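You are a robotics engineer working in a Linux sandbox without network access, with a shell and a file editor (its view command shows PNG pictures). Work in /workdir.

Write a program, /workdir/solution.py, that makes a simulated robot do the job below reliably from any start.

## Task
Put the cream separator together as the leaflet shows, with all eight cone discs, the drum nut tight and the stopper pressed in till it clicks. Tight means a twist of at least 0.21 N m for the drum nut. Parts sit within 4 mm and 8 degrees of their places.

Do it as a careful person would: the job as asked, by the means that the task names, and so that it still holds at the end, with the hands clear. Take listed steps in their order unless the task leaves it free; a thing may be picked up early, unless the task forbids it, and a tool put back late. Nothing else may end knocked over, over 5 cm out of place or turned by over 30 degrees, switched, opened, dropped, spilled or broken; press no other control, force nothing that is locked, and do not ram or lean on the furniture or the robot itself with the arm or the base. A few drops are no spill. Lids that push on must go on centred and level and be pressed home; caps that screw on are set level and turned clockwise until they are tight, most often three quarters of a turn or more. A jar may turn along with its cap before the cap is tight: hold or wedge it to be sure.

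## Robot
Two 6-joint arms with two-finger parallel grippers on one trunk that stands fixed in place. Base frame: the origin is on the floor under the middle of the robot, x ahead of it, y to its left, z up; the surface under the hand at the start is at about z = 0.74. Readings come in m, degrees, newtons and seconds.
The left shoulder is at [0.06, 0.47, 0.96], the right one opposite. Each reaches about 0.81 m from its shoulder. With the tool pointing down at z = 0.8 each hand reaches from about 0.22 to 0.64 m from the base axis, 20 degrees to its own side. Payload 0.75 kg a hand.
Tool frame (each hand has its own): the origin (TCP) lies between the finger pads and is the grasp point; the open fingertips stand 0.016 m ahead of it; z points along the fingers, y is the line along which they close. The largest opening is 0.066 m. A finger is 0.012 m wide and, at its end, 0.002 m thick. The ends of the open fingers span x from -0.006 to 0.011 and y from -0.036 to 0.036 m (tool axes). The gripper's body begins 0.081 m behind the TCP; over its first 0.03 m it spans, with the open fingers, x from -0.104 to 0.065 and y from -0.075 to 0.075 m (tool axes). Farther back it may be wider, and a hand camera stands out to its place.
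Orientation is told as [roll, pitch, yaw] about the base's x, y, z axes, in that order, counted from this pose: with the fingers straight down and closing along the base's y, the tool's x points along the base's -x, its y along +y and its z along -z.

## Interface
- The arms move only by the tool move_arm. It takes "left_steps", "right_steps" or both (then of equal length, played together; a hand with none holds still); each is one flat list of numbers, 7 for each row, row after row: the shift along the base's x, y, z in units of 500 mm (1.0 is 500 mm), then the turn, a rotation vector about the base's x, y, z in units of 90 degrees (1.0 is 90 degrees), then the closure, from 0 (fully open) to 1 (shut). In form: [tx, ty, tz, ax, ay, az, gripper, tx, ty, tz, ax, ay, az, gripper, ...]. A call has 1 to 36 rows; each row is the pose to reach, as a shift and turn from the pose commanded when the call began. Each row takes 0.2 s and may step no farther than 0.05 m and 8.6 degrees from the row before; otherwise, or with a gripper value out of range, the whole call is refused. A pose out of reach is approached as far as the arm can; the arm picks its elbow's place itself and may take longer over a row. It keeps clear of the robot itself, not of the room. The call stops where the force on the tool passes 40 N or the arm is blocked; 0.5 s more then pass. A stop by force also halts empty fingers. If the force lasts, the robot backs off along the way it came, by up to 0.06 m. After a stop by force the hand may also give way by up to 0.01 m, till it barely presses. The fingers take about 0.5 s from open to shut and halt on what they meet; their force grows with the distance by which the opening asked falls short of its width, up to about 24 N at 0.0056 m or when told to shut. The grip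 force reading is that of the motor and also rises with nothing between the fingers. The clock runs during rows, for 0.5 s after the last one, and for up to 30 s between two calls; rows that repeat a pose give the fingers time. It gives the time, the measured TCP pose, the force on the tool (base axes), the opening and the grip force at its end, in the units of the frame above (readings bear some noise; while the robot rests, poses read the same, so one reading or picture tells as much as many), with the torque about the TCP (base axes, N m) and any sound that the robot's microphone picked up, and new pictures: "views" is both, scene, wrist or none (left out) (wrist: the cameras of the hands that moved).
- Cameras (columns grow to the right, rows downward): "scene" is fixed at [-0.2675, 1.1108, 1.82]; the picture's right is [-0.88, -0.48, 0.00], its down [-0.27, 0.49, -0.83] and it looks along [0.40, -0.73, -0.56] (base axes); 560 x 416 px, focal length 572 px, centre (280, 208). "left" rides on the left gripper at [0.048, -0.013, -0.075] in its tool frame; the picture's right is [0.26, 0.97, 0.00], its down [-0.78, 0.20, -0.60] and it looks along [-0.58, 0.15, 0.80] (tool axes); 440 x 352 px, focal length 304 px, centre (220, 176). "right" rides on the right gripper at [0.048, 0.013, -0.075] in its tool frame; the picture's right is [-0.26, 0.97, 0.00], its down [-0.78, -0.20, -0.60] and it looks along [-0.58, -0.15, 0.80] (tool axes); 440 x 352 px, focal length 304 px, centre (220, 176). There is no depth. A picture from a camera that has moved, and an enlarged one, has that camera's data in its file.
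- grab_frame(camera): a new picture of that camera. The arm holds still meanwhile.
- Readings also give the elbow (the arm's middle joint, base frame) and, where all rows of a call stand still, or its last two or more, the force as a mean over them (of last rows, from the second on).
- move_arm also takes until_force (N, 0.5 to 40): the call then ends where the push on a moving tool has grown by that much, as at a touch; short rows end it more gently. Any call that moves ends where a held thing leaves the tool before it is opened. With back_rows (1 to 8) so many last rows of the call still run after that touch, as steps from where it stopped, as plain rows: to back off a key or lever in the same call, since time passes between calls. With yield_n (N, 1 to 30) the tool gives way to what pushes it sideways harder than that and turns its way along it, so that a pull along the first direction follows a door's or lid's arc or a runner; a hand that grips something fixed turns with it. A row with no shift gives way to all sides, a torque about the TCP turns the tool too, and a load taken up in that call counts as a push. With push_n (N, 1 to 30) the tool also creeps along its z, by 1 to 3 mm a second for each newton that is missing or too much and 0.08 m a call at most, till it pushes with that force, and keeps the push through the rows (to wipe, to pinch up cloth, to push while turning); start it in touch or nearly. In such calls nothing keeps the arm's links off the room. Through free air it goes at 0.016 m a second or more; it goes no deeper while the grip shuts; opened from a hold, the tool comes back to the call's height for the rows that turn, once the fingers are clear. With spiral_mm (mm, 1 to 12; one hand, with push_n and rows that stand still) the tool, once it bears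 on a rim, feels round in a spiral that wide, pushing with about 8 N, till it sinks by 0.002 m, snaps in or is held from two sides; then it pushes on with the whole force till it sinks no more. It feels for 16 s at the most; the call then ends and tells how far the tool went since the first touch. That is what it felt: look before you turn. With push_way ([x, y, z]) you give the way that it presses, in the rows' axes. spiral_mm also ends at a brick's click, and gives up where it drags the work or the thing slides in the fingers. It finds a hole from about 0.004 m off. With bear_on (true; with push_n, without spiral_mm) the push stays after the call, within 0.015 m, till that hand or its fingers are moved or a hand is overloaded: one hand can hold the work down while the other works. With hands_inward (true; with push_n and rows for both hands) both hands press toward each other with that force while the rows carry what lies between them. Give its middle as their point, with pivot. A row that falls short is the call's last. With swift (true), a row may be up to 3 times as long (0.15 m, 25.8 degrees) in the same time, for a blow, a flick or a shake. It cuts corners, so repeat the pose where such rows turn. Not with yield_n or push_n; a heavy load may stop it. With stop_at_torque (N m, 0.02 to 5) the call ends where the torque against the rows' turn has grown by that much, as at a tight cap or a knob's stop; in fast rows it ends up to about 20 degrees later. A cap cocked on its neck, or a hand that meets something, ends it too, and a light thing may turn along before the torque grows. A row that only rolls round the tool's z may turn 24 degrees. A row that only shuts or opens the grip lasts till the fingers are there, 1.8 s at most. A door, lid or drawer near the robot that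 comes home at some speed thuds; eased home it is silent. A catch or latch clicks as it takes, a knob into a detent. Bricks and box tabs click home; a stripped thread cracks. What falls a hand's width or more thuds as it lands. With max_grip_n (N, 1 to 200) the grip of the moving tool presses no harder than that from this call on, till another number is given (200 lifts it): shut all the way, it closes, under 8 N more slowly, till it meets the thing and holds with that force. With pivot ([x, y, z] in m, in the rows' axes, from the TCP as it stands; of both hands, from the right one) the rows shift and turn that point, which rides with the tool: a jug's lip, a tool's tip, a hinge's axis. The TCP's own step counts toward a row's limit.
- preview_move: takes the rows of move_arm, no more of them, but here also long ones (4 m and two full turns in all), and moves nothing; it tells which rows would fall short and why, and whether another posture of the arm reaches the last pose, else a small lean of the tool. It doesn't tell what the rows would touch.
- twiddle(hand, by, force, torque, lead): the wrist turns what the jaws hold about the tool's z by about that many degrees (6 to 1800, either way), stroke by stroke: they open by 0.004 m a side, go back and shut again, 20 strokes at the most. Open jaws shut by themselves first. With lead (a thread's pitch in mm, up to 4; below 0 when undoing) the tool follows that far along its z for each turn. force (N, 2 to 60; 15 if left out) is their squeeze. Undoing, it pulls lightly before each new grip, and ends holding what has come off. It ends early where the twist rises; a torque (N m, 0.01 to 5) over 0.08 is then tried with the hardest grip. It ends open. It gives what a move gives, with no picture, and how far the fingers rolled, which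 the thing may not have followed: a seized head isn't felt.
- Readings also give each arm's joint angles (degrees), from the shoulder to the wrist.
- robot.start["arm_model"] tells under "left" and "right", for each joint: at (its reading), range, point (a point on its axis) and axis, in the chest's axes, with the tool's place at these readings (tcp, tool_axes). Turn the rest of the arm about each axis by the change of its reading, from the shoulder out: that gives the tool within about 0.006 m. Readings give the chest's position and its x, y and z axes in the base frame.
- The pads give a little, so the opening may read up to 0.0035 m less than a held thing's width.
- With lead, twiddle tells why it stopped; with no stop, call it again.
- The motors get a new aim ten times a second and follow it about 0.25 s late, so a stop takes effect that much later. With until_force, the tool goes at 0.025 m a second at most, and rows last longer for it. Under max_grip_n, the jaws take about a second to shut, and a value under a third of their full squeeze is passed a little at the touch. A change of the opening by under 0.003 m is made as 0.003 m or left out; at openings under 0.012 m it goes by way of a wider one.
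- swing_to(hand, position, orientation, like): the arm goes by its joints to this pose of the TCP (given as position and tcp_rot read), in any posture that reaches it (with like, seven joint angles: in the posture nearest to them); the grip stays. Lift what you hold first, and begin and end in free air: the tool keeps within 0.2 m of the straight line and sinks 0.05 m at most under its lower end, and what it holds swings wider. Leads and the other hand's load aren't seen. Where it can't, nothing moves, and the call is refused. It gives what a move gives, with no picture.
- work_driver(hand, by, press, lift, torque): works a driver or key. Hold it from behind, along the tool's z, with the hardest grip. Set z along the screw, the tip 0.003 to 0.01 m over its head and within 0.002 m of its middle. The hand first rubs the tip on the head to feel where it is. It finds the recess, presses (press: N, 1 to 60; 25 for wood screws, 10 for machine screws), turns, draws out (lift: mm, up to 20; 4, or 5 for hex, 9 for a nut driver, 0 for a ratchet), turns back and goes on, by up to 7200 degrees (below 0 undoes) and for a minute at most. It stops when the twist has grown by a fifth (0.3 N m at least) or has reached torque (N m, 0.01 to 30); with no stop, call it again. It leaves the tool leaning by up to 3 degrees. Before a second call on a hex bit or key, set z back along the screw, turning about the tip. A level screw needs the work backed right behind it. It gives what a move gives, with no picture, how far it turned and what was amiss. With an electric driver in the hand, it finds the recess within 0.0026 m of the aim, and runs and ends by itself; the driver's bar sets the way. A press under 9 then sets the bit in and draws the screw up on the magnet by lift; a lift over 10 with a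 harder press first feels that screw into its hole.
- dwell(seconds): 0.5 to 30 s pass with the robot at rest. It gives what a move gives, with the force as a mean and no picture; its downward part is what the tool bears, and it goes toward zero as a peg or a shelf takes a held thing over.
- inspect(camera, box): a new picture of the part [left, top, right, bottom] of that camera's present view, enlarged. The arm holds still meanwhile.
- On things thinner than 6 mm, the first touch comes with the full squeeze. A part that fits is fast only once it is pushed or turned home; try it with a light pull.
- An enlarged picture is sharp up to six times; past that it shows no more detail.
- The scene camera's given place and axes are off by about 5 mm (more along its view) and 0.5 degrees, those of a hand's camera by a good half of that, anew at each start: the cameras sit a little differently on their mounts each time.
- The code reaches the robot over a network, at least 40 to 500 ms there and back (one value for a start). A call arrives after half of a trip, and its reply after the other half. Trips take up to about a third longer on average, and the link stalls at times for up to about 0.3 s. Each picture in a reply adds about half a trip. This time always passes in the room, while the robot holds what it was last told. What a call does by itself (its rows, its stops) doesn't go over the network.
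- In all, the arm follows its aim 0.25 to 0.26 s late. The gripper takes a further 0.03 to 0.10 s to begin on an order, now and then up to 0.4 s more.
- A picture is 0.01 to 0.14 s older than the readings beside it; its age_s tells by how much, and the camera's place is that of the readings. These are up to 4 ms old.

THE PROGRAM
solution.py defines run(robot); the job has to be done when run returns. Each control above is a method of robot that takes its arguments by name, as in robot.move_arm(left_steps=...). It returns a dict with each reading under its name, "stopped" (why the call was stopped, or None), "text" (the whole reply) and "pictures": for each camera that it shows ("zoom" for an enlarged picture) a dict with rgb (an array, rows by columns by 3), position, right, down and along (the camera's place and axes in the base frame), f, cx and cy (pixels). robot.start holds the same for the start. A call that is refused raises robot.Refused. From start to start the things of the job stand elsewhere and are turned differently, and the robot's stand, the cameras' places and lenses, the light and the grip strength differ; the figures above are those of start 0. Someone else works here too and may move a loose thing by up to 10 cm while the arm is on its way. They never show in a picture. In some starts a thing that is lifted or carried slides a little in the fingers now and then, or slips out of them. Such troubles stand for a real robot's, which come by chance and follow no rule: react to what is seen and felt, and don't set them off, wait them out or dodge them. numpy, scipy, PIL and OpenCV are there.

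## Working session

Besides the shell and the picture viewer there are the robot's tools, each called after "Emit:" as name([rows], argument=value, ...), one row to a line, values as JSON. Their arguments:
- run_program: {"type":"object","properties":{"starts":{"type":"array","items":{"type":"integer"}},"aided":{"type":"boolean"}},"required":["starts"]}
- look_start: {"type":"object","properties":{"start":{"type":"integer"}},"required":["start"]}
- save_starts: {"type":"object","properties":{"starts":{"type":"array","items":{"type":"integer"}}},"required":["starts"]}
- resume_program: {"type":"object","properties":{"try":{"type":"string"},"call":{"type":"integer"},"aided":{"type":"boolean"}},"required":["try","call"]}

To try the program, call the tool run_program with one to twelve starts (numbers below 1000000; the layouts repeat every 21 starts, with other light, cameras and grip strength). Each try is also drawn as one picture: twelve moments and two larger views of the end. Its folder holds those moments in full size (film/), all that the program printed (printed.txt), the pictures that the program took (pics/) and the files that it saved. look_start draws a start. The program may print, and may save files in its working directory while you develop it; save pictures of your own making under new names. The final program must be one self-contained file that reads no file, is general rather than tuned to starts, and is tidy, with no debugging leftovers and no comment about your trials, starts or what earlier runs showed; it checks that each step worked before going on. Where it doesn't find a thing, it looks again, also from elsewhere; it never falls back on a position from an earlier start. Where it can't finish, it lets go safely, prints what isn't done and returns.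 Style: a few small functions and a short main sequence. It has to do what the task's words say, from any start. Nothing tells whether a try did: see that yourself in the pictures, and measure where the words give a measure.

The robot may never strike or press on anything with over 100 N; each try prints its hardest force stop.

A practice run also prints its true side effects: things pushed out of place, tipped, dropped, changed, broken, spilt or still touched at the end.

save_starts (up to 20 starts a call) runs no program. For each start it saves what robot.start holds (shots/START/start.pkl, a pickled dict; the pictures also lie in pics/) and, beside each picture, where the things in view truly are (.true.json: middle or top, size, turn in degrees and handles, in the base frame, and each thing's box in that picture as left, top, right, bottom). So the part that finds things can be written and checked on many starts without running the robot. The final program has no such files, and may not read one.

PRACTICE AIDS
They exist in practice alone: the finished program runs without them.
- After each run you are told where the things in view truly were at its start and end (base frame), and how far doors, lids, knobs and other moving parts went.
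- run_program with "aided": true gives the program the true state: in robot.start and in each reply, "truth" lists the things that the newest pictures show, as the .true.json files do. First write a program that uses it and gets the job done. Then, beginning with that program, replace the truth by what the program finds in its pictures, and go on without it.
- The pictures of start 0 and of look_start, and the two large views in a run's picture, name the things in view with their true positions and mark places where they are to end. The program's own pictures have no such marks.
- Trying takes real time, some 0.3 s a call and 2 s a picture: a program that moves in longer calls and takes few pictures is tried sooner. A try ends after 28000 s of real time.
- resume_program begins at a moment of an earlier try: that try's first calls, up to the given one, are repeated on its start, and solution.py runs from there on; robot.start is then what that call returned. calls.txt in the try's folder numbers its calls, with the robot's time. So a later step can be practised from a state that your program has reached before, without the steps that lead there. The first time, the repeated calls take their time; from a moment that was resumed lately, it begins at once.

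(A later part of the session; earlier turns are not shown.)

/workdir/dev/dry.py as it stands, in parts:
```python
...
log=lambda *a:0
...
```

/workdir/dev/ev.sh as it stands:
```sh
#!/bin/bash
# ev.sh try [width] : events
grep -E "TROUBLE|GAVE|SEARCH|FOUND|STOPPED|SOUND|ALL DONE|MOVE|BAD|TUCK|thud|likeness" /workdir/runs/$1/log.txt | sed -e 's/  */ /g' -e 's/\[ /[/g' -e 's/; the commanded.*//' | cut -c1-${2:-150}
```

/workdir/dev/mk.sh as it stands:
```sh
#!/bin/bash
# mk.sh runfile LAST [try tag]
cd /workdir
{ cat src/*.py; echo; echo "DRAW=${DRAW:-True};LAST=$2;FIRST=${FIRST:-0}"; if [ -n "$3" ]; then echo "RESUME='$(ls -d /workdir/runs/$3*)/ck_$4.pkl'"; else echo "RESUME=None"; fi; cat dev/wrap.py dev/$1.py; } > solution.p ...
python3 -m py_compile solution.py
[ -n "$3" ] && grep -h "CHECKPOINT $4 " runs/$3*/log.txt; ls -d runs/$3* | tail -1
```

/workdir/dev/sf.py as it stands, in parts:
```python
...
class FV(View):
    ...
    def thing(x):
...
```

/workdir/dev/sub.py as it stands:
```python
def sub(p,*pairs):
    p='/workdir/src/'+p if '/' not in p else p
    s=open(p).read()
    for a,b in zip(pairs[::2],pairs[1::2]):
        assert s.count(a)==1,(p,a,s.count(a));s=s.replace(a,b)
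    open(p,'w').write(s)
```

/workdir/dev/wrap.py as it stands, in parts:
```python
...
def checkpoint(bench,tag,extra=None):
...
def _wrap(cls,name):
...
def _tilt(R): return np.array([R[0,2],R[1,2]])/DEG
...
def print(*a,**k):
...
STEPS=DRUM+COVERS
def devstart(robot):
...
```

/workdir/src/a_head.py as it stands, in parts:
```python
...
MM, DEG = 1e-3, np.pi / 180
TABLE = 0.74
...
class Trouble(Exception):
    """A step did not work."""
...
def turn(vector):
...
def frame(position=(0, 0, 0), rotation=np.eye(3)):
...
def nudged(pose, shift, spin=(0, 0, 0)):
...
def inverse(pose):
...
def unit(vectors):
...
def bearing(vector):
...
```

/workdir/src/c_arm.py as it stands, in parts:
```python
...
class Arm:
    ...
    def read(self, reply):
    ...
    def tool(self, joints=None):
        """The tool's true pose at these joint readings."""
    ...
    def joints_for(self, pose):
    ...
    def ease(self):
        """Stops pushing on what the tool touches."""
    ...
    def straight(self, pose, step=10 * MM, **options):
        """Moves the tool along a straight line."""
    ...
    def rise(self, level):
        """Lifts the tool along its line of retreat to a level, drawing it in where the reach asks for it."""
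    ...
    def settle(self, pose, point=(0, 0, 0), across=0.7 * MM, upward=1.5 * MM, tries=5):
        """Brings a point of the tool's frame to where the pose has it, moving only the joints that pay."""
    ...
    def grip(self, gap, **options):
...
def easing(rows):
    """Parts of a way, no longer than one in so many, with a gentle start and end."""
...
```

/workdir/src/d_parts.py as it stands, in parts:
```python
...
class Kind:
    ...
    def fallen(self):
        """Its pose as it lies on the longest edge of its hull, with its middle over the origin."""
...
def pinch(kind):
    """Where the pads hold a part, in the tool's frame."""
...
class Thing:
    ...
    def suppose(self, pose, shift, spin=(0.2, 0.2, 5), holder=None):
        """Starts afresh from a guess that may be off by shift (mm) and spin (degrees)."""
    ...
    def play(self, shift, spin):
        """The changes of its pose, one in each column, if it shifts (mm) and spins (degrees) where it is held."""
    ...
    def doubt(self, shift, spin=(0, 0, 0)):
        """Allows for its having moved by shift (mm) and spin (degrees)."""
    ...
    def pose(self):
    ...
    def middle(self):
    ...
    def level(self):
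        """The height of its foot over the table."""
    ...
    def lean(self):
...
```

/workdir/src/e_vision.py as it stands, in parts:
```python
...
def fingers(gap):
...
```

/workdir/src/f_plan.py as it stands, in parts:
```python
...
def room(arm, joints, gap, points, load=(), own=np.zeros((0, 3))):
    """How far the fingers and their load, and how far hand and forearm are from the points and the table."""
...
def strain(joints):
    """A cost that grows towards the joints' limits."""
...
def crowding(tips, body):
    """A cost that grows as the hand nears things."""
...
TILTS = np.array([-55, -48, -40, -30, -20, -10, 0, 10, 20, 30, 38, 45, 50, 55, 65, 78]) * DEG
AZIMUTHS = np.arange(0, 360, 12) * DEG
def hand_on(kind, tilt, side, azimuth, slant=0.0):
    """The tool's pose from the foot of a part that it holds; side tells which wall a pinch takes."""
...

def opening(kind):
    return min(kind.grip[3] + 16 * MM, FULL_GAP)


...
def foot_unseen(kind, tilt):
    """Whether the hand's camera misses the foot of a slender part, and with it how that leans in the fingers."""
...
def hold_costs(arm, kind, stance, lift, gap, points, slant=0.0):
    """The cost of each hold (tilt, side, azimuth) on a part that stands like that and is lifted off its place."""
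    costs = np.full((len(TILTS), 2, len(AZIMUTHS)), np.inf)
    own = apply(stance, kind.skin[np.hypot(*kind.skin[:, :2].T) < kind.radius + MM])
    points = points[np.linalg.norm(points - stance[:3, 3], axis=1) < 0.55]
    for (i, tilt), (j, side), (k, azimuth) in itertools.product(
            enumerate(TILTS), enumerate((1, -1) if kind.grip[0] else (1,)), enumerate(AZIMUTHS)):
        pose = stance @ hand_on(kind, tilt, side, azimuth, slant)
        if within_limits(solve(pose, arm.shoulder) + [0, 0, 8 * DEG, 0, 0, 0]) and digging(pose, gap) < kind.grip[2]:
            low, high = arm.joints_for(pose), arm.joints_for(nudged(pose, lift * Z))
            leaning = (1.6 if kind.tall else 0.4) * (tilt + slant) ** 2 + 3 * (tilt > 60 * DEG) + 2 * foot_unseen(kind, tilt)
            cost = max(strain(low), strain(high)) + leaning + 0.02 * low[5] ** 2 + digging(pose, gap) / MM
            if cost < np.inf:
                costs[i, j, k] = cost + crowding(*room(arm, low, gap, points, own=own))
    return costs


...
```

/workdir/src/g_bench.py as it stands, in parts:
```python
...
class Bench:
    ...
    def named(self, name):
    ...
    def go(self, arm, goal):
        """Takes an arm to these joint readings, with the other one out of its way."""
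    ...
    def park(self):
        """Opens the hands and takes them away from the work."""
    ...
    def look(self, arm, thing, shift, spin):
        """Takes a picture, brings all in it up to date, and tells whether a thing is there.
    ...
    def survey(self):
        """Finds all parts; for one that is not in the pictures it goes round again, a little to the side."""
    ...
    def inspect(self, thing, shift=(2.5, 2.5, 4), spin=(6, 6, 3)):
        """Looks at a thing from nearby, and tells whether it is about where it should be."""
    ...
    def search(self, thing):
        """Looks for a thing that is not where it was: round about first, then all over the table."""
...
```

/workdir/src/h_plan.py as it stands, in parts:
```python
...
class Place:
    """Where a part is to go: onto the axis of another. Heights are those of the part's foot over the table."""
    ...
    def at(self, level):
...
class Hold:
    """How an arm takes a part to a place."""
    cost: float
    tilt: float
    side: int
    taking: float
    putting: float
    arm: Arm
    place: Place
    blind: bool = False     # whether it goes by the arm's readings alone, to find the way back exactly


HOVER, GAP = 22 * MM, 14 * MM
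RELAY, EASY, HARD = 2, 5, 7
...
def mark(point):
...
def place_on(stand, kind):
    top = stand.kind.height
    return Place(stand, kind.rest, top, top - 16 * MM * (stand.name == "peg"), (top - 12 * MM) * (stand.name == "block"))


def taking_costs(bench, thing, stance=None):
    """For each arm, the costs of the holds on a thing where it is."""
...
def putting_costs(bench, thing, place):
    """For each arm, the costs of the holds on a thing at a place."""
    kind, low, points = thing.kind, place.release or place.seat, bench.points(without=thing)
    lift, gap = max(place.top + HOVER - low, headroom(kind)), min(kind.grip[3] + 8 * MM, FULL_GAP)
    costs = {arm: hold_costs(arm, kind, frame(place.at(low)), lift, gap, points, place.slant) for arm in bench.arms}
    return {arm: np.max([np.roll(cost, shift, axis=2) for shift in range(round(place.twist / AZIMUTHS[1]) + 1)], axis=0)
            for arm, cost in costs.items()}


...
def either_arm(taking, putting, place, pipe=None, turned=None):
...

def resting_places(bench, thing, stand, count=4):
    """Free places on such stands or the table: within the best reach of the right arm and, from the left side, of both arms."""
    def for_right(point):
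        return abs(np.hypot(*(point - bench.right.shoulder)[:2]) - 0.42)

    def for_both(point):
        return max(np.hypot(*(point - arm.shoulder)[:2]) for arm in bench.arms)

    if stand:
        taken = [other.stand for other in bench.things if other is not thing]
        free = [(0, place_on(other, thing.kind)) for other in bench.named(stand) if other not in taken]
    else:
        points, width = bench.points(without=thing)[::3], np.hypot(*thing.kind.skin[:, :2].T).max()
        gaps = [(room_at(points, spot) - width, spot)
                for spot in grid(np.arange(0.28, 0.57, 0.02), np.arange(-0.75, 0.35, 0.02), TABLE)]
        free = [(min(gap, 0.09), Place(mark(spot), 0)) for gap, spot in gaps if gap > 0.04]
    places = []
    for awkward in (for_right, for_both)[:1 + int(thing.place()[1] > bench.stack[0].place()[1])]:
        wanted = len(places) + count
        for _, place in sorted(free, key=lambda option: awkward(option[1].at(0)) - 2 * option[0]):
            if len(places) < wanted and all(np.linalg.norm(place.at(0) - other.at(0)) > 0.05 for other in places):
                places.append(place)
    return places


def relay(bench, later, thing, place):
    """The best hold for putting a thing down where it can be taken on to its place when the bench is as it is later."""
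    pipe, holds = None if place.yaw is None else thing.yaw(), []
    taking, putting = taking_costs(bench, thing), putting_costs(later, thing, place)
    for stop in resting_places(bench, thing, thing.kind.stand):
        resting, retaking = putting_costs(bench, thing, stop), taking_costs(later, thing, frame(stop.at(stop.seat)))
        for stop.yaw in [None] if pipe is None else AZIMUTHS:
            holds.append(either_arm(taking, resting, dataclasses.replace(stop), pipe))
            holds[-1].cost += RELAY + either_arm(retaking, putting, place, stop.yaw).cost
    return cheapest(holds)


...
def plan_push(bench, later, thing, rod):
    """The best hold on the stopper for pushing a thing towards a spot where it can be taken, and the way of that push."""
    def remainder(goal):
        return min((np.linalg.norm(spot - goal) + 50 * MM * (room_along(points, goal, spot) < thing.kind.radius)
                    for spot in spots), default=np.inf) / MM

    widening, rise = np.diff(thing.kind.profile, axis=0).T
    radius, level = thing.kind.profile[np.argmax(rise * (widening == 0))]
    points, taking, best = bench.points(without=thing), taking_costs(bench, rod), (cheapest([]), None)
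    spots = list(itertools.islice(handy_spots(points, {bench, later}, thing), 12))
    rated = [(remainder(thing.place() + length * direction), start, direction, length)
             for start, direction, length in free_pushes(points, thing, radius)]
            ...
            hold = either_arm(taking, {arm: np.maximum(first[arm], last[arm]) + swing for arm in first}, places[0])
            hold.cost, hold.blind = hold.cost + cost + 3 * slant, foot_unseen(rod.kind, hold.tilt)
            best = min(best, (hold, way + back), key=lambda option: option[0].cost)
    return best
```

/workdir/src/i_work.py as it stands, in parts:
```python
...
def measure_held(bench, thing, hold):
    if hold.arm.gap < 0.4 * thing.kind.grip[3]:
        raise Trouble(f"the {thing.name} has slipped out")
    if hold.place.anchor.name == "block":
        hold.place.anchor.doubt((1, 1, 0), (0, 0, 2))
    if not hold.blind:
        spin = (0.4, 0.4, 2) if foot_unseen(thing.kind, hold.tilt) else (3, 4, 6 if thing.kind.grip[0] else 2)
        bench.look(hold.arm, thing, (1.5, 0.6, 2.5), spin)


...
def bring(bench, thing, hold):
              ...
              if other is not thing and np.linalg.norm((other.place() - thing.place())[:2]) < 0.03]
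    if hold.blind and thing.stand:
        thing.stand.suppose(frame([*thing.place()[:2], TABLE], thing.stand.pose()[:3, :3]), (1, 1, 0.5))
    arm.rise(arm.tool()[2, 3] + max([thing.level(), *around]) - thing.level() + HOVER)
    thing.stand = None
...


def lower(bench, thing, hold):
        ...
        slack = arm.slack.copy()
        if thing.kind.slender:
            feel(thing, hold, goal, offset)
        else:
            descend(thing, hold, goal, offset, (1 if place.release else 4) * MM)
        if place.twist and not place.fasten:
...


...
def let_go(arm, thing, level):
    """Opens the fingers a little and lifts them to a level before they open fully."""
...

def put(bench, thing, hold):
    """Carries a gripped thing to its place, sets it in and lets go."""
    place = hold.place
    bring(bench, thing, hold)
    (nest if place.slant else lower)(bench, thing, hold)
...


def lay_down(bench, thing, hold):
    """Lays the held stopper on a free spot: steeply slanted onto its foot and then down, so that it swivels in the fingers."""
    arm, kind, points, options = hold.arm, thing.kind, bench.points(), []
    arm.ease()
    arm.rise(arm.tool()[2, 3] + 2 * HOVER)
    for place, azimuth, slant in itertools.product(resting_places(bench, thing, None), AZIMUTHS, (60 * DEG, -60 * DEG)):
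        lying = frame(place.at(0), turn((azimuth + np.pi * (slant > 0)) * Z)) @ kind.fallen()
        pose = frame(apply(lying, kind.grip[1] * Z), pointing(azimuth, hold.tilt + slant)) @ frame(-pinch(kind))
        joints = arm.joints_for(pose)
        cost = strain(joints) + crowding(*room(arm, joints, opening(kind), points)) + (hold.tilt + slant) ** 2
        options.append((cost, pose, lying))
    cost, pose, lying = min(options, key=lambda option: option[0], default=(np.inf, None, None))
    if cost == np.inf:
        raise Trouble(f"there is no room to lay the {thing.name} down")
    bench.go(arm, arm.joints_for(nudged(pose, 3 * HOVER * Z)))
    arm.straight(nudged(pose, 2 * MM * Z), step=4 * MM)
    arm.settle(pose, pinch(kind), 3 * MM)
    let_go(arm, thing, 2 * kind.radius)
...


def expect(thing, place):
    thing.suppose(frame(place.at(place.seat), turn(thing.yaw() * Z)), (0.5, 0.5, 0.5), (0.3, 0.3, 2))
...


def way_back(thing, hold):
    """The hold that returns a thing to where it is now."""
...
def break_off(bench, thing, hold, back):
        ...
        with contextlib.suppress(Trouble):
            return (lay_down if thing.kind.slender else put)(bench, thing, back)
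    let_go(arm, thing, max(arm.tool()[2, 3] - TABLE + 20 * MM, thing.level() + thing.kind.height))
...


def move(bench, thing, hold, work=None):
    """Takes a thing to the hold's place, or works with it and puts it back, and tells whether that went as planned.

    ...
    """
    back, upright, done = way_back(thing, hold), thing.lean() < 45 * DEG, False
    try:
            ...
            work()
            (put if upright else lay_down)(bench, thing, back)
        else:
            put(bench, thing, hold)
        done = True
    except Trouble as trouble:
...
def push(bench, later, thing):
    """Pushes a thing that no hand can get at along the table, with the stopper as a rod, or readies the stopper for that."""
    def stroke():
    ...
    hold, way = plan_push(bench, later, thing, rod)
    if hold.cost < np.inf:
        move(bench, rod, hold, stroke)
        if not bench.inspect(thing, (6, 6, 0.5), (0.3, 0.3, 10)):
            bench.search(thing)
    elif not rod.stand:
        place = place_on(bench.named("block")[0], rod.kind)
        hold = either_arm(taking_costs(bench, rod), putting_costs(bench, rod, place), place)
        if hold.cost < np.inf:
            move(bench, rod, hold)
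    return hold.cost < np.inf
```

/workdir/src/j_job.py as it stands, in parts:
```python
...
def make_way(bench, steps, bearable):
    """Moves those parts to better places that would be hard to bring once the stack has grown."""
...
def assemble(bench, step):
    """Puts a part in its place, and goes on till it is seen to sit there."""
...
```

```bash
cd /workdir; cat > /tmp/e3.py <<'E'
exec(open('dev/sub.py').read())
s=open('src/i_work.py').read()
a=s.index('def lay_down'); b=s.index('def expect(')
s=s[:a]+s[b:]
a=s.index('def put(bench')
s=s[:a]+'''def lay_down(bench, thing, hold):
    """Lays the held stopper on the table: slanted onto its foot, and then over, so that it swivels in the fingers."""
    arm = hold.arm
    arm.ease()
    arm.rise(arm.tool()[2, 3] + 2 * HOVER)
    lying, tilt = lying_place(bench, thing, hold)
    end, along = on_lying(lying, thing.kind, tilt), thing.kind.grip[1] * lying[:3, 2]
    arc = [nudged(end, turn(-part * abs(tilt - hold.tilt) * lying[:3, 1]) @ along - along) for part in 1 - easing(14)]
    bench.go(arm, arm.joints_for(nudged(arc[0], HOVER * Z)))
    arm.straight(arc[0], step=5 * MM)
    arm.play([arm.joints_for(pose) for pose in arc])
    arm.settle(end, pinch(thing.kind), 3 * MM)
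    let_go(arm, thing, 2 * thing.kind.radius)
    thing.suppose(nudged(lying, 0 * Z), (3, 3, 0.5))


'''.replace("nudged(lying, 0 * Z)","lying")+s[a:]
open('src/i_work.py','w').write(s)
sub('i_work.py','''    """Carries a gripped thing to its place, sets it in and lets go."""
    place = hold.place
''','''    """Carries a gripped thing to its place, sets it in and lets go. The stopper is laid down if it is not to be pressed in."""
    place = hold.place
    if thing.kind.slender and not place.fasten:
        return lay_down(bench, thing, hold)
''',
'''    if hold.place.anchor.name == "block":
        hold.place.anchor.doubt((1, 1, 0), (0, 0, 2))
    if not hold.blind:
        spin = (0.4, 0.4, 2) if foot_unseen(thing.kind, hold.tilt) else (3, 4, 6 if thing.kind.grip[0] else 2)
        bench.look(hold.arm, thing, (1.5, 0.6, 2.5), spin)
''','''    if not foot_unseen(thing.kind, hold.tilt):
        bench.look(hold.arm, thing, (1.5, 0.6, 2.5), (3, 4, 6 if thing.kind.grip[0] else 2))
''',
'''    if hold.blind and thing.stand:
        thing.stand.suppose(frame([*thing.place()[:2], TABLE], thing.stand.pose()[:3, :3]), (1, 1, 0.5))
''','',
"return (lay_down if thing.kind.slender else put)(bench, thing, back)","return put(bench, thing, back)",
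"back, upright, done = way_back(thing, hold), thing.lean() < 45 * DEG, False","back, done = way_back(thing, hold), False",
'''            (put if upright else lay_down)(bench, thing, back)
        else:
            put(bench, thing, hold)
''','''        put(bench, thing, back if work else hold)
''',
''', or readies the stopper for that."""''','''."""''',
'''    if hold.cost < np.inf:
        move(bench, rod, hold, stroke)
        if not bench.inspect(thing, (6, 6, 0.5), (0.3, 0.3, 10)):
            bench.search(thing)
    elif not rod.stand:
        place = place_on(bench.named("block")[0], rod.kind)
        hold = either_arm(taking_costs(bench, rod), putting_costs(bench, rod, place), place)
        if hold.cost < np.inf:
            move(bench, rod, hold)
    return hold.cost < np.inf
''','''    if hold.cost == np.inf:
        return False
    move(bench, rod, hold, stroke)
    if not bench.inspect(thing, (6, 6, 0.5), (0.3, 0.3, 10)):
        bench.search(thing)
    return True
''')
sub('f_plan.py'," + 3 * (tilt > 60 * DEG) + 2 * foot_unseen(kind, tilt)"," + 3 * (tilt > 60 * DEG)",
'''def opening(kind):''','''def on_lying(pose, kind, tilt):
    """The tool's pose for holding a part that lies like that from above."""
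    return pose @ hand_on(kind, tilt, 1, np.pi * (tilt < 0))


def opening(kind):''')
sub('h_plan.py','''    blind: bool = False     # whether it goes by the arm's readings alone, to find the way back exactly
''','',
'''    top = stand.kind.height
    return Place(stand, kind.rest, top, top - 16 * MM * (stand.name == "peg"), (top - 12 * MM) * (stand.name == "block"))
''','''    return Place(stand, kind.rest, stand.kind.height, stand.kind.height - 16 * MM * (stand.name == "peg"))
''',
'''    return {arm: np.max([np.roll(cost, shift, axis=2) for shift in range(round(place.twist / AZIMUTHS[1]) + 1)], axis=0)
''','''    for cost in costs.values() if place.fasten else ():
        cost[[foot_unseen(kind, tilt) for tilt in TILTS]] = np.inf
    return {arm: np.max([np.roll(cost, shift, axis=2) for shift in range(round(place.twist / AZIMUTHS[1]) + 1)], axis=0)
''',
"def resting_places(bench, thing, stand, count=4):","def resting_places(bench, thing, count=4):",
'Free places on such stands or the table: within','Free places to put a thing down: within',
'''    if stand:
''','''    if thing.kind.stand and not thing.kind.slender:
''',"for other in bench.named(stand) if other not in taken","for stand in bench.named(thing.kind.stand) if stand not in taken","place_on(other, thing.kind)","place_on(stand, thing.kind)",
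'''    for stop in resting_places(bench, thing, thing.kind.stand):''','''    if thing.kind.slender:
        hold = either_arm(taking, taking, Place(mark(thing.place()), 0))
        return dataclasses.replace(hold, cost=hold.cost + RELAY + HARD)
    for stop in resting_places(bench, thing):''',
'''def relay(''','''def lying_place(bench, thing, hold):
    """A pose for the held stopper to lie in and be easily taken up again, and the hold's tilt once it has swivelled into it."""
    def cost(arm, lying, tilt):
        joints = arm.joints_for(on_lying(lying, kind, tilt))
        return strain(joints) + crowding(*room(arm, joints, opening(kind), points))

    kind, points, options = thing.kind, bench.points(), []
    for place, yaw in itertools.product(resting_places(bench, thing), AZIMUTHS):
        lying = frame(place.at(0), turn(yaw * Z)) @ kind.fallen()
        again = sum(min(cost(bench.right, lying, tilt * DEG), HARD) for tilt in (-48, 38, 50))
        for tilt in np.clip(hold.tilt + np.array([56, -56]) * DEG, -90 * DEG, 90 * DEG):
            options.append((cost(hold.arm, lying, tilt) + again, lying, tilt))
    least, lying, tilt = min(options, key=lambda option: option[0], default=(np.inf, None, None))
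    if least == np.inf:
        raise Trouble(f"there is no room to lay the {thing.name} down")
    return lying, tilt


def relay(''',
"            hold.cost, hold.blind = hold.cost + cost + 3 * slant, foot_unseen(rod.kind, hold.tilt)\n","            hold.cost += cost + 3 * slant\n")
E
python3 /tmp/e3.py; cat dev/dry.py; grep -h "MOVE stopper" runs/04[26]_*/log.txt | cut -c1-140
```

```text
exec(open('/workdir/dev/ld.py').read())
log=lambda *a:0
RT=[]
def goto(b,arm,goal,what,load=()):
    t0=time.time()
    other=b.left if arm is b.right else b.right;other.joints=posture(other,*PARKED[other.name])
    try:
        rows=route(arm,goal,b.points(),load)
        c=min(room(arm,r,arm.gap,b.points(),load)[1].min() for r in rows)
        if time.time()-t0>2.5 or c<5*MM: print('      slow/tight route',what,f'{time.time()-t0:.1f}s rows {len(rows)} body {c/MM:.0f}')
    except Trouble as e: print('      NO ROUTE',what,(arm.joints/DEG).round(),(goal/DEG).round())
    arm.joints=goal
def move(b,t,h,work=None):
    if work: return
    if h.place.anchor not in b.stack or h.cost>4: print('  ',t.name,t.place()[:2].round(2).tolist(),h.arm.name,f'cost {h.cost:.1f} tilt {h.tilt/DEG:.0f} az {h.taking/DEG:.0f} {h.putting/DEG:.0f} to {h.place.anchor.name}',h.place.anchor.place()[:2].round(2).tolist()) if t.name!='cone disc' or h.cost>8 else 0
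    if ROUTES:
        arm,k,pl=h.arm,t.kind,h.place;g=t.stance()@hand_on(k,h.tilt,h.side,h.taking);arm.gap=FULL_GAP
        goto(b,arm,arm.joints_for(nudged(g,headroom(k)*line_up(b,t,h))),'to '+t.name)
        t.suppose(inverse(g)@t.pose(),(0,0,0),(0,0,0),arm);arm.gap=k.grip[3];arm.joints=arm.raised(arm.joints_for(g),g[2,3]+HOVER+(t.stand.kind.height-k.rest if t.stand else 0))
        goto(b,arm,arm.joints_for(tool_for(t,h,pl.top+HOVER)),'with '+t.name,[solid(apply(t.local(),k.skin[::3]))])
        j=arm.joints_for(tool_for(t,h,pl.release or pl.seat));arm.joints=arm.raised(j,TABLE+max(pl.top,pl.seat+k.height)+35*MM);arm.gap=FULL_GAP
    t.suppose(frame((0,0,0),turn((h.place.yaw or 0)*Z)),(0,0,0));expect(t,h.place)
    if ROUTES:
        arm=b.nearest_arm(t.place())
        j=next(b.viewpoints(arm,t.place()+.7*k.height*Z,.2),None)
        if j is None: print('      NO VIEW',t.name)
        else: goto(b,arm,j,'view '+t.name)
    return True
def push(b,later,t):
    t0=time.time();h,way=plan_push(b,later,t,b.named('stopper')[0])
    if way is None or h.cost==np.inf: print('   NO PUSH',t.name);return False
    print('   push',t.name,t.place()[:2].round(2).tolist(),(way[:2]/MM).round(),f'cost {h.cost:.1f} tilt {h.tilt/DEG:.0f} az {h.taking/DEG:.0f} {h.putting/DEG:.0f} {time.time()-t0:.0f}s');t.suppose(nudged(t.pose(),way-8*MM*unit(way)),(0,0,0));return True
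ROUTES=not os.environ.get('NOROUTE')
for tr in sys.argv[1:]:
    b=ld(tr,'ck_0')[0];t0=time.time();print('==',tr,'housing',b.stack[0].place().round(3).tolist(),flush=True)
    for steps,ahead,limit in ((DRUM,DRUM+COVERS,2*HARD-3),(COVERS,COVERS,EASY)):
        make_way(b,ahead,limit);print('   --')
        for s in steps:
            try: assemble(b,s)
            except Trouble as e: print('   FAIL',e);t=s.part(b);expect(t,s.place(b));b.stack.append(t)
    print(f'   {time.time()-t0:.0f}s',flush=True)
[46]  MOVE stopper [0.678, -0.379, 0.744] right cost 13.3 tilt 38 side 1 az 324 24 to mark [0.708, -0.176]
[186]  MOVE stopper [0.679, -0.38, 0.742] right cost 11.9 tilt 45 side 1 az 72 24 to mark [0.689, -0.125]
[1445]  MOVE stopper [0.677, -0.374, 0.743] right cost 2.3 tilt -40 side 1 az 240 240 to bowl [0.528, -0.207]
[46]  MOVE stopper [0.719, -0.377, 0.745] right cost 12.4 tilt 45 side 1 az 48 36 to mark [0.706, -0.167]
[424]  MOVE stopper [0.716, -0.369, 0.764] right cost 12.0 tilt 45 side 1 az 12 0 to mark [0.68, -0.128]
[446]  MOVE stopper [0.721, -0.373, 0.771] right cost 10.3 tilt 38 side 1 az 12 24 to mark [0.672, -0.137]
[1786]  MOVE stopper [0.713, -0.379, 0.742] right cost 2.4 tilt -40 side 1 az 228 180 to bowl [0.531, -0.201]
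[1181]  MOVE stopper [0.616, -0.216, 0.744] right cost 3.2 tilt -48 side 1 az 264 204 to bowl [0.475, -0.047]
[46]  MOVE stopper [0.66, -0.3, 0.744] right cost 35.5 tilt 20 side 1 az 36 0 to mark [0.606, -0.046]
[90]  MOVE stopper [0.659, -0.3, 0.742] right cost 25.3 tilt 55 side 1 az 72 12 to mark [0.688, -0.065]
[210]  MOVE stopper [0.664, -0.296, 0.756] right cost 13.8 tilt 55 side 1 az 72 12 to mark [0.642, -0.024]
[229]  MOVE stopper [0.663, -0.299, 0.752] right cost 13.6 tilt 55 side 1 az 72 12 to mark [0.642, -0.025]
[1029]  MOVE stopper [0.66, -0.298, 0.751] right cost 13.2 tilt 38 side 1 az 48 12 to mark [0.649, -0.014]
[1039]  MOVE stopper [0.662, -0.3, 0.746] right cost 12.8 tilt 38 side 1 az 36 12 to mark [0.65, -0.014]
[1049]  MOVE stopper [0.662, -0.3, 0.747] right cost 12.8 tilt 38 side 1 az 48 12 to mark [0.65, -0.014]
[1063]  MOVE stopper [0.664, -0.296, 0.756] right cost 13.1 tilt 38 side 1 az 48 12 to mark [0.649, -0.014]
[1074]  MOVE stopper [0.67, -0.305, 0.752] right cost 12.8 tilt 38 side 1 az 60 12 to mark [0.65, -0.014]
[1093]  MOVE stopper [0.651, -0.299, 0.752] right cost 13.1 tilt 38 side 1 az 288 12 to mark [0.65, -0.014]
[1110]  MOVE stopper [0.657, -0.303, 0.744] right cost 13.2 tilt 38 side 1 az 120 12 to mark [0.65, -0.014]
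[46]  MOVE stopper [0.566, -0.384, 0.744] right cost 5.5 tilt 10 side 1 az 12 36 to mark [0.602, -0.11]
[1208]  MOVE stopper [0.566, -0.384, 0.744] right cost 1.6 tilt -30 side 1 az 288 204 to bowl [0.474, -0.144]
[46]  MOVE stopper [0.66, -0.299, 0.744] right cost 39.3 tilt 45 side 1 az 72 0 to mark [0.671, -0.052]
[131]  MOVE stopper [0.657, -0.299, 0.742] right cost 7.4 tilt -48 side 1 az 252 180 to mark [0.618, -0.04]
[1392]  MOVE stopper [0.654, -0.3, 0.744] right cost 3.1 tilt -48 side 1 az 252 240 to bowl [0.525, -0.145]
[46]  MOVE stopper [0.676, -0.379, 0.745] right cost 52.5 tilt 38 side 1 az 324 24 to mark [0.706, -0.177]
[125]  MOVE stopper [0.677, -0.382, 0.74] right cost 10.5 tilt 38 side 1 az 324 36 to mark [0.679, -0.138]
[1248]  MOVE stopper [0.674, -0.383, 0.74] right cost 3.1 tilt -48 side 1 az 240 252 to bowl [0.526, -0.206]
[46]  MOVE stopper [0.668, -0.417, 0.744] right cost 30.3 tilt 10 side 1 az 0 12 to mark [0.694, -0.346]
[1084]  MOVE stopper [0.688, -0.324, 0.745] right cost 21.5 tilt -48 side 1 az 0 252 to mark [0.668, -0.298]
[46]  MOVE stopper [0.718, -0.375, 0.745] right cost 52.8 tilt 45 side 1 az 336 36 to mark [0.71, -0.162]
[182]  MOVE stopper [0.72, -0.373, 0.741] right cost 10.4 tilt 45 side 1 az 336 36 to mark [0.686, -0.119]
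[1337]  MOVE stopper [0.719, -0.374, 0.741] right cost 3.1 tilt -48 side 1 az 228 168 to bowl [0.529, -0.2]
```

```bash
cd /workdir; cat dev/ld.py; python3 - <<'E'
s=open('/workdir/dev/dry.py').read()
s=s.replace("    if work: return\n","    if work: return\n    if t.kind.slender and not h.place.fasten: return lay(b,t,h)\n")
s=s.replace("t.suppose(nudged(t.pose(),way-8*MM*unit(way)),(0,0,0));return True","t.suppose(nudged(t.pose(),way-8*MM*unit(way)),(0,0,0));lay(b,b.named('stopper')[0],h);return True")
s=s.replace("def push(b","""def lay(b,t,h):
    t0=time.time();t.holder=h.arm;t.stand=None;t.base=inverse(h.arm.tool())@t.base
    try: lying,tilt=lying_place(b,t,h)
    except Trouble as e: print('   NO LAY');t.suppose(t.pose(),(0,0,0));return
    t.suppose(lying,(0,0,0));c=taking_costs(b,t)[b.right].min(axis=(1,2))
    print('     lay',t.middle()[:2].round(2).tolist(),'yaw',round(bearing(lying[:3,2])/DEG),'tilt',round(tilt/DEG),{round(x/DEG):round(y,1) for x,y in zip(TILTS,c) if y<99},f'{time.time()-t0:.0f}s');return True
def push(b""")
open('/workdir/dev/dry.py','w').write(s)
E
DRAW=True dev/mk.sh r13 1; (NOROUTE=1 python3 dev/dry.py 046_start24 042_start6 046_start54 > /tmp/d1.txt 2>&1 &  NOROUTE=1 python3 dev/dry.py 046_start59 048_start36 > /tmp/d2.txt 2>&1; wait); cat /tmp/d1.txt /tmp/d2.txt | sed 's/np.float64//g'
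```

```text
import glob,os,sys
os.chdir('/tmp')
src=''.join(open(f).read() for f in sorted(glob.glob('/workdir/src/*.py')))+'\nDRAW=False;LAST=0;RESUME=None\n'+open('/workdir/dev/wrap.py').read().replace("_L=open('log.txt','w')","_L=sys.stdout")
exec(src,globals())
def ld(run,name): return _load(glob.glob(f'/workdir/runs/{run}*/{name}.pkl')[0],None)
runs/048_start45
Still running in the background as job /tmp/bash_jobs.1000/f853c4155894 (pid 12492).
```

```bash
cat /tmp/d1.txt /tmp/d2.txt | sed 's/np.float64//g'
```

```text
== 046_start24 housing [0.522, -0.147, 0.74]
   push drum nut [0.64, -0.05] [-64.  14.] cost 35.3 tilt 45 az 72 0 45s
     lay [0.38, -0.76] yaw -108 tilt 90 {-55: (1.9), -48: (1.6), -40: (1.8), 45: (2.3), 50: (1.7), 55: (1.8), 65: (5.3), 78: (6.1)} 1s
   push drum nut [0.58, -0.03] [-48.   0.] cost 7.1 tilt 50 az 252 0 12s
     lay [0.38, -0.76] yaw -108 tilt 90 {-55: (1.9), -48: (1.6), -40: (1.8), 45: (2.3), 50: (1.7), 55: (1.8), 65: (5.3), 78: (6.1)} 1s
   --
   disc carrier [0.52, 0.26] left cost 4.5 tilt -10 az 0 84 to mark [0.28, -0.11]
   necked disc [0.63, 0.17] left cost 4.6 tilt 20 az 312 288 to mark [0.34, -0.11]
   drum hood [0.52, 0.15] left cost 3.8 tilt 20 az 336 288 to mark [0.34, -0.11]
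   drum nut [0.54, -0.03] left cost 5.5 tilt 38 az 300 324 to mark [0.34, -0.11]
   float [0.53, 0.02] left cost 4.7 tilt 20 az 312 288 to mark [0.34, -0.11]
   --
   297s
== 042_start6 housing [0.472, -0.147, 0.74]
   push disc carrier [0.59, -0.08] [42. 47.] cost 7.4 tilt 38 az 96 24 16s
     lay [0.38, -0.76] yaw -108 tilt 90 {-55: (1.9), -48: (1.7), -40: (1.9), 45: (2.7), 50: (1.8), 55: (1.8), 65: (5.3), 78: (6.1)} 1s
   disc carrier [0.62, -0.04] right cost 7.7 tilt 38 az 24 84 to mark [0.46, -0.75]
   --
   drum hood [0.44, 0.19] left cost 3.6 tilt 10 az 324 288 to mark [0.44, 0.03]
   --
   float [0.59, 0.08] left cost 4.8 tilt 20 az 324 276 to mark [0.28, -0.09]
   217s
== 046_start54 housing [0.525, -0.207, 0.74]
== 046_start59 housing [0.526, -0.201, 0.74]
   push necked disc [0.69, -0.14] [-42.  47.] cost 48.8 tilt 45 az 336 36 24s
     lay [0.38, -0.76] yaw -108 tilt 90 {-55: (1.9), -48: (1.6), -40: (1.7), -30: (32.4), 45: (2.2), 50: (1.7), 55: (1.8), 65: (5.3), 78: (6.1)} 1s
   push necked disc [0.65, -0.1] [-42.  47.] cost 7.8 tilt 45 az 252 48 20s
     lay [0.38, -0.76] yaw -108 tilt 90 {-55: (1.9), -48: (1.6), -40: (1.7), -30: (32.4), 45: (2.2), 50: (1.7), 55: (1.8), 65: (5.3), 78: (6.1)} 1s
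   --
   disc carrier [0.63, 0.03] left cost 6.4 tilt 45 az 324 264 to mark [0.32, -0.15]
   necked disc [0.62, -0.06] right cost 6.1 tilt 50 az 0 324 to drum base [0.53, -0.2]
   drum hood [0.54, 0.2] left cost 3.6 tilt 20 az 336 276 to mark [0.3, -0.13]
   --
   float [0.63, 0.18] left cost 3.8 tilt 20 az 336 276 to mark [0.3, -0.13]
   247s
== 048_start36 housing [0.526, -0.308, 0.74]
   push drum nut [0.68, -0.32] [-19.  60.] cost 29.2 tilt 20 az 48 12 17s
     lay [0.36, -0.74] yaw -108 tilt 76 {-55: (1.9), -48: (1.7), -40: (2.0), 45: (3.2), 50: (1.8), 55: (1.9), 65: (5.3), 78: (6.2)} 1s
   push drum nut [0.67, -0.26] [-5. 50.] cost 9.6 tilt -48 az 72 252 14s
     lay [0.36, -0.74] yaw -108 tilt -90 {-55: (1.9), -48: (1.7), -40: (2.0), 45: (3.2), 50: (1.8), 55: (1.9), 65: (5.3), 78: (6.2)} 1s
   float [0.73, -0.24] right cost 8.1 tilt 38 az 12 72 to mark [0.56, -0.59]
   --
   disc carrier [0.56, 0.03] right cost 7.7 tilt 38 az 36 288 to drum base [0.53, -0.31]
   necked disc [0.54, 0.14] left cost 4.8 tilt 10 az 324 300 to mark [0.48, 0.03]
   --
   197s
```

```bash
cd /workdir; pkill -f dry.py; cat /tmp/d1.txt | tail -12 | sed 's/np.float64//g'; cat >> dev/wrap.py <<'E'
@_wrap(None,'lay_down')
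def _(f,b,t,h):
    log(' MOVE laydown');r=f(b,t,h);log(' MOVED laydown',t.middle().round(3).tolist(),_tilt(t.pose()));return r
@_wrap(None,'feel')
def _(f,t,h,g,o):
    f(t,h,g,o);log(' MOVE peck',round(t.level()/MM,1))
E
cat > dev/r14.py <<'E'
def run(robot):
    bench,first=devstart(robot)
    try:
        if first is None:
            bench.survey();first=14
            checkpoint(bench,0,0)
            make_way(bench,STEPS,2*HARD-3)
        for i in range(first,LAST):
            checkpoint(bench,i,i);log('STEP',i,STEPS[i].name)
            assemble(bench,STEPS[i])
        checkpoint(bench,LAST,LAST);log('ALL DONE')
    except Trouble as e: log('GAVE UP',e)
    bench.park()
E
DRAW=True dev/mk.sh r14 20
```

```text
   --
   297s
== 042_start6 housing [0.472, -0.147, 0.74]
   push disc carrier [0.59, -0.08] [42. 47.] cost 7.4 tilt 38 az 96 24 16s
     lay [0.38, -0.76] yaw -108 tilt 90 {-55: (1.9), -48: (1.7), -40: (1.9), 45: (2.7), 50: (1.8), 55: (1.8), 65: (5.3), 78: (6.1)} 1s
   disc carrier [0.62, -0.04] right cost 7.7 tilt 38 az 24 84 to mark [0.46, -0.75]
   --
   drum hood [0.44, 0.19] left cost 3.6 tilt 10 az 324 288 to mark [0.44, 0.03]
   --
   float [0.59, 0.08] left cost 4.8 tilt 20 az 324 276 to mark [0.28, -0.09]
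   217s
== 046_start54 housing [0.525, -0.207, 0.74]
runs/048_start45
```

Emit:
run_program(starts=[36,45], aided=true)

```text
start 36: the program ran to its end; ended at 916 s after 548 calls; force stops 0; side effects: none; picture: runs/049_start36/film.png
truly, at the start (base frame, m): drum base middle [0.299, -0.221, 0.787], turned -101.0 degrees; sealing ring middle [0.358, -0.331, 0.754], turned -64.0 degrees; disc carrier middle [0.556, 0.038, 0.769], turned -97.0 degrees; cone disc middle [0.329, 0.171, 0.771], turned -94.0 degrees; cone disc middle [0.324, 0.085, 0.771], turned -94.0 degrees; cone disc middle [0.318, -0.001, 0.771], turned -94.0 degrees; cone disc middle [0.313, -0.086, 0.771], turned -94.0 degrees; cone disc middle [0.415, 0.166, 0.771], turned -94.0 degrees; cone disc middle [0.409, 0.08, 0.771], turned -94.0 degrees; cone disc middle [0.404, -0.006, 0.771], turned -94.0 degrees; cone disc middle [0.399, -0.092, 0.771], turned -94.0 degrees; necked top disc middle [0.538, 0.141, 0.759], turned -71.0 degrees; drum hood middle [0.523, -0.058, 0.777], turned 45.0 degrees; skim milk spout middle [0.316, -0.513, 0.779], turned -95.0 degrees; cream spout middle [0.458, -0.507, 0.756], turned -85.0 degrees; float chamber middle [0.498, -0.792, 0.76], turned 89.0 degrees
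truly, at the end (base frame, m): drum base middle [0.299, -0.221, 0.787], turned -101.0 degrees; sealing ring middle [0.358, -0.331, 0.754], turned -64.0 degrees; disc carrier middle [0.556, 0.038, 0.769], turned -97.0 degrees; cone disc middle [0.329, 0.171, 0.771], turned -94.0 degrees; cone disc middle [0.324, 0.085, 0.771], turned -94.0 degrees; cone disc middle [0.318, -0.001, 0.771], turned -94.0 degrees; cone disc middle [0.313, -0.086, 0.771], turned -94.0 degrees; cone disc middle [0.415, 0.166, 0.771], turned -94.0 degrees; cone disc middle [0.409, 0.08, 0.771], turned -94.0 degrees; cone disc middle [0.404, -0.006, 0.771], turned -94.0 degrees; cone disc middle [0.399, -0.092, 0.771], turned -94.0 degrees; necked top disc middle [0.538, 0.141, 0.759], turned -71.0 degrees; drum hood middle [0.523, -0.058, 0.777], turned 45.0 degrees; skim milk spout middle [0.502, -0.271, 0.893], turned 126.0 degrees; cream spout middle [0.507, -0.323, 0.942], turned -124.0 degrees; float chamber middle [0.521, -0.3, 0.972], turned 149.0 degrees

start 45: the program ran to its end; ended at 447 s after 193 calls; force stops 0; side effects: none; picture: runs/049_start45/film.png
truly, at the start (base frame, m): drum base middle [0.323, -0.112, 0.787], turned -78.0 degrees; sealing ring middle [0.333, -0.234, 0.754], turned -93.0 degrees; disc carrier middle [0.525, 0.259, 0.769], turned -107.0 degrees; cone disc middle [0.292, 0.261, 0.771], turned -85.0 degrees; cone disc middle [0.299, 0.175, 0.771], turned -85.0 degrees; cone disc middle [0.306, 0.09, 0.771], turned -85.0 degrees; cone disc middle [0.314, 0.004, 0.771], turned -85.0 degrees; cone disc middle [0.377, 0.268, 0.771], turned -85.0 degrees; cone disc middle [0.385, 0.183, 0.771], turned -85.0 degrees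; cone disc middle [0.392, 0.097, 0.771], turned -85.0 degrees; cone disc middle [0.399, 0.011, 0.771], turned -85.0 degrees; necked top disc middle [0.637, 0.168, 0.759], turned -81.0 degrees; drum hood middle [0.523, 0.151, 0.777], turned 21.0 degrees; skim milk spout middle [0.322, -0.395, 0.779], turned -91.0 degrees; cream spout middle [0.497, -0.309, 0.756], turned 55.0 degrees; float chamber middle [0.47, -0.586, 0.76], turned 156.0 degrees
truly, at the end (base frame, m): drum base middle [0.323, -0.112, 0.787], turned -78.0 degrees; sealing ring middle [0.333, -0.234, 0.754], turned -93.0 degrees; disc carrier middle [0.525, 0.259, 0.769], turned -107.0 degrees; cone disc middle [0.292, 0.261, 0.771], turned -85.0 degrees; cone disc middle [0.299, 0.175, 0.771], turned -85.0 degrees; cone disc middle [0.306, 0.09, 0.771], turned -85.0 degrees; necked top disc middle [0.637, 0.168, 0.759], turned -81.0 degrees; drum hood middle [0.523, 0.151, 0.777], turned 21.0 degrees; skim milk spout middle [0.503, -0.119, 0.893], turned 124.0 degrees; cream spout middle [0.511, -0.172, 0.942], turned -119.0 degrees; float chamber middle [0.524, -0.148, 0.972], turned 134.0 degrees; milk float middle [0.567, 0.011, 0.749], turned -53.0 degrees; milk tank middle [0.74, -0.614, 0.785], turned 147.0 degrees; drum nut middle [0.641, -0.049, 0.746], turned -58.0 degrees; tank stopper middle [0.461, -0.591, 0.75], turned -74.0 degrees
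```

```bash
cd /workdir; dev/ev.sh 049_start36 140; dev/ev.sh 049_start45 140
```

```text
[46] MOVE stopper [0.667, -0.412, 0.744] right cost 29.1 tilt 20 side 1 az 48 12 to mark [0.692, -0.34]
[71] MOVE laydown
[84] MOVED laydown [0.357, -0.739, 0.75] [-17.7 -54.4]
[86] MOVED True stopper rel [-149.5 -384.3 5.6] lean [-23.2 -52.3] yaw -137 aside 470.7 over 5.5
[89] MOVE stopper [0.375, -0.688, 0.746] right cost 9.9 tilt -48 side 1 az 60 252 to mark [0.671, -0.292]
[116] MOVE laydown
[131] MOVED laydown [0.357, -0.739, 0.75] [-17.7 -54.4]
[133] MOVED True stopper rel [-150.6 -382.5 3.6] lean [-21.7 -52.9] yaw -112 aside 493.7 over 3.5
[136] MOVE drum nut [0.652, -0.224, 0.74] right cost 10.1 tilt 20 side 1 az 24 204 to mark [0.46, -0.67]
[176] MOVED True drum nut rel [-63.1 -369.1 -3.2] lean [1.8 1.5] yaw 178 aside 2.2 over -2.6
[176] MOVE float [0.729, -0.238, 0.74] right cost 8.0 tilt 38 side 1 az 12 84 to mark [0.56, -0.55]
[212] MOVED True float rel [38. -247. -1.2] lean [-1.1 -0.8] yaw 74 aside 1.6 over -0.5
[212] MOVE skim milk spout [0.32, -0.481, 0.74] right cost 0.4 tilt 0 side -1 az 120 336 to housing [0.524, -0.303]
[251] MOVED True skim milk spout rel [-0.1 -0.7 113.7] lean [0.7 -0.2] yaw 126 aside 0.7 over 0.4
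[251] MOVE cream spout [0.457, -0.484, 0.74] right cost 0.6 tilt 0 side -1 az 324 288 to skim milk spout [0.524, -0.304]
[282] MOVED True cream spout rel [1.4 -1.9 185.7] lean [0.4 -0.4] yaw -123 aside 1.0 over 0.2
[282] MOVE float chamber [0.501, -0.796, 0.739] right cost 0.4 tilt 0 side -1 az 300 0 to cream spout [0.525, -0.305]
[319] MOVED True float chamber rel [1.4 0.2 211.7] lean [0.1 -0.5] yaw 63 aside 2.3 over 0.4
[319] MOVE float [0.562, -0.55, 0.739] right cost 0.9 tilt 10 side 1 az 48 72 to float chamber [0.525, -0.303]
[364] MOVED True float rel [1. -1. 223.4] lean [-0.2 -0.4] yaw 98 aside 1.5 over -0.4
[364] MOVE bowl [0.753, -0.687, 0.739] right cost 1.3 tilt -30 side 1 az 108 108 to float chamber [0.525, -0.303]
[397] MOVED True bowl rel [1. 1.5 246.7] lean [0.4 -0.2] yaw -0 aside 1.2 over 0.9
[397] MOVE stopper [0.373, -0.686, 0.743] right cost 3.6 tilt -48 side 1 az 72 156 to bowl [0.524, -0.302]
[436] MOVE peck 273.1
[444] MOVE peck 272.8
[456] MOVE peck 273.4
[467] MOVE peck 273.4
[475] MOVE peck 273.4
[488] MOVE peck 273.5
[500] MOVE peck 273.4
[509] MOVE peck 273.9
[518] MOVE peck 261.9
[537] SOUND snap
[544] MOVED True stopper rel [2. 1.9 254.7] lean [-0.1 -0.1] yaw -27 aside 1.3 over -4.3
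[544] ALL DONE
[46] MOVE skim milk spout [0.324, -0.357, 0.739] right cost 0.4 tilt 0 side -1 az 96 312 to housing [0.523, -0.147]
[78] MOVED True skim milk spout rel [1.2 0.2 113.3] lean [0.1 -0.1] yaw 125 aside 0.9 over -0.6
[78] MOVE cream spout [0.483, -0.328, 0.739] right cost 0.7 tilt 0 side 1 az 276 96 to skim milk spout [0.524, -0.146]
[109] MOVED True cream spout rel [1.5 1.4 184.9] lean [0.2 -0.2] yaw -125 aside 1.1 over -0.9
[109] MOVE float chamber [0.473, -0.585, 0.74] right cost 0.5 tilt 10 side -1 az 12 348 to cream spout [0.524, -0.145]
[140] MOVED True float chamber rel [1.8 1.3 211.1] lean [0. -0.1] yaw -20 aside 0.3 over -0.5
[140] MOVE stopper [0.66, -0.299, 0.744] right cost 8.4 tilt 20 side 1 az 36 0 to mark [0.477, 0.019]
[171] MOVE laydown
[183] MOVED laydown [0.465, -0.581, 0.75] [28.6 49.5]
[185] MOVED True stopper rel [-84.8 -486.4 7.7] lean [27.1 50.4] yaw 32 aside 653.8 over 7.6
[188] GAVE UP the float is not in its place
```

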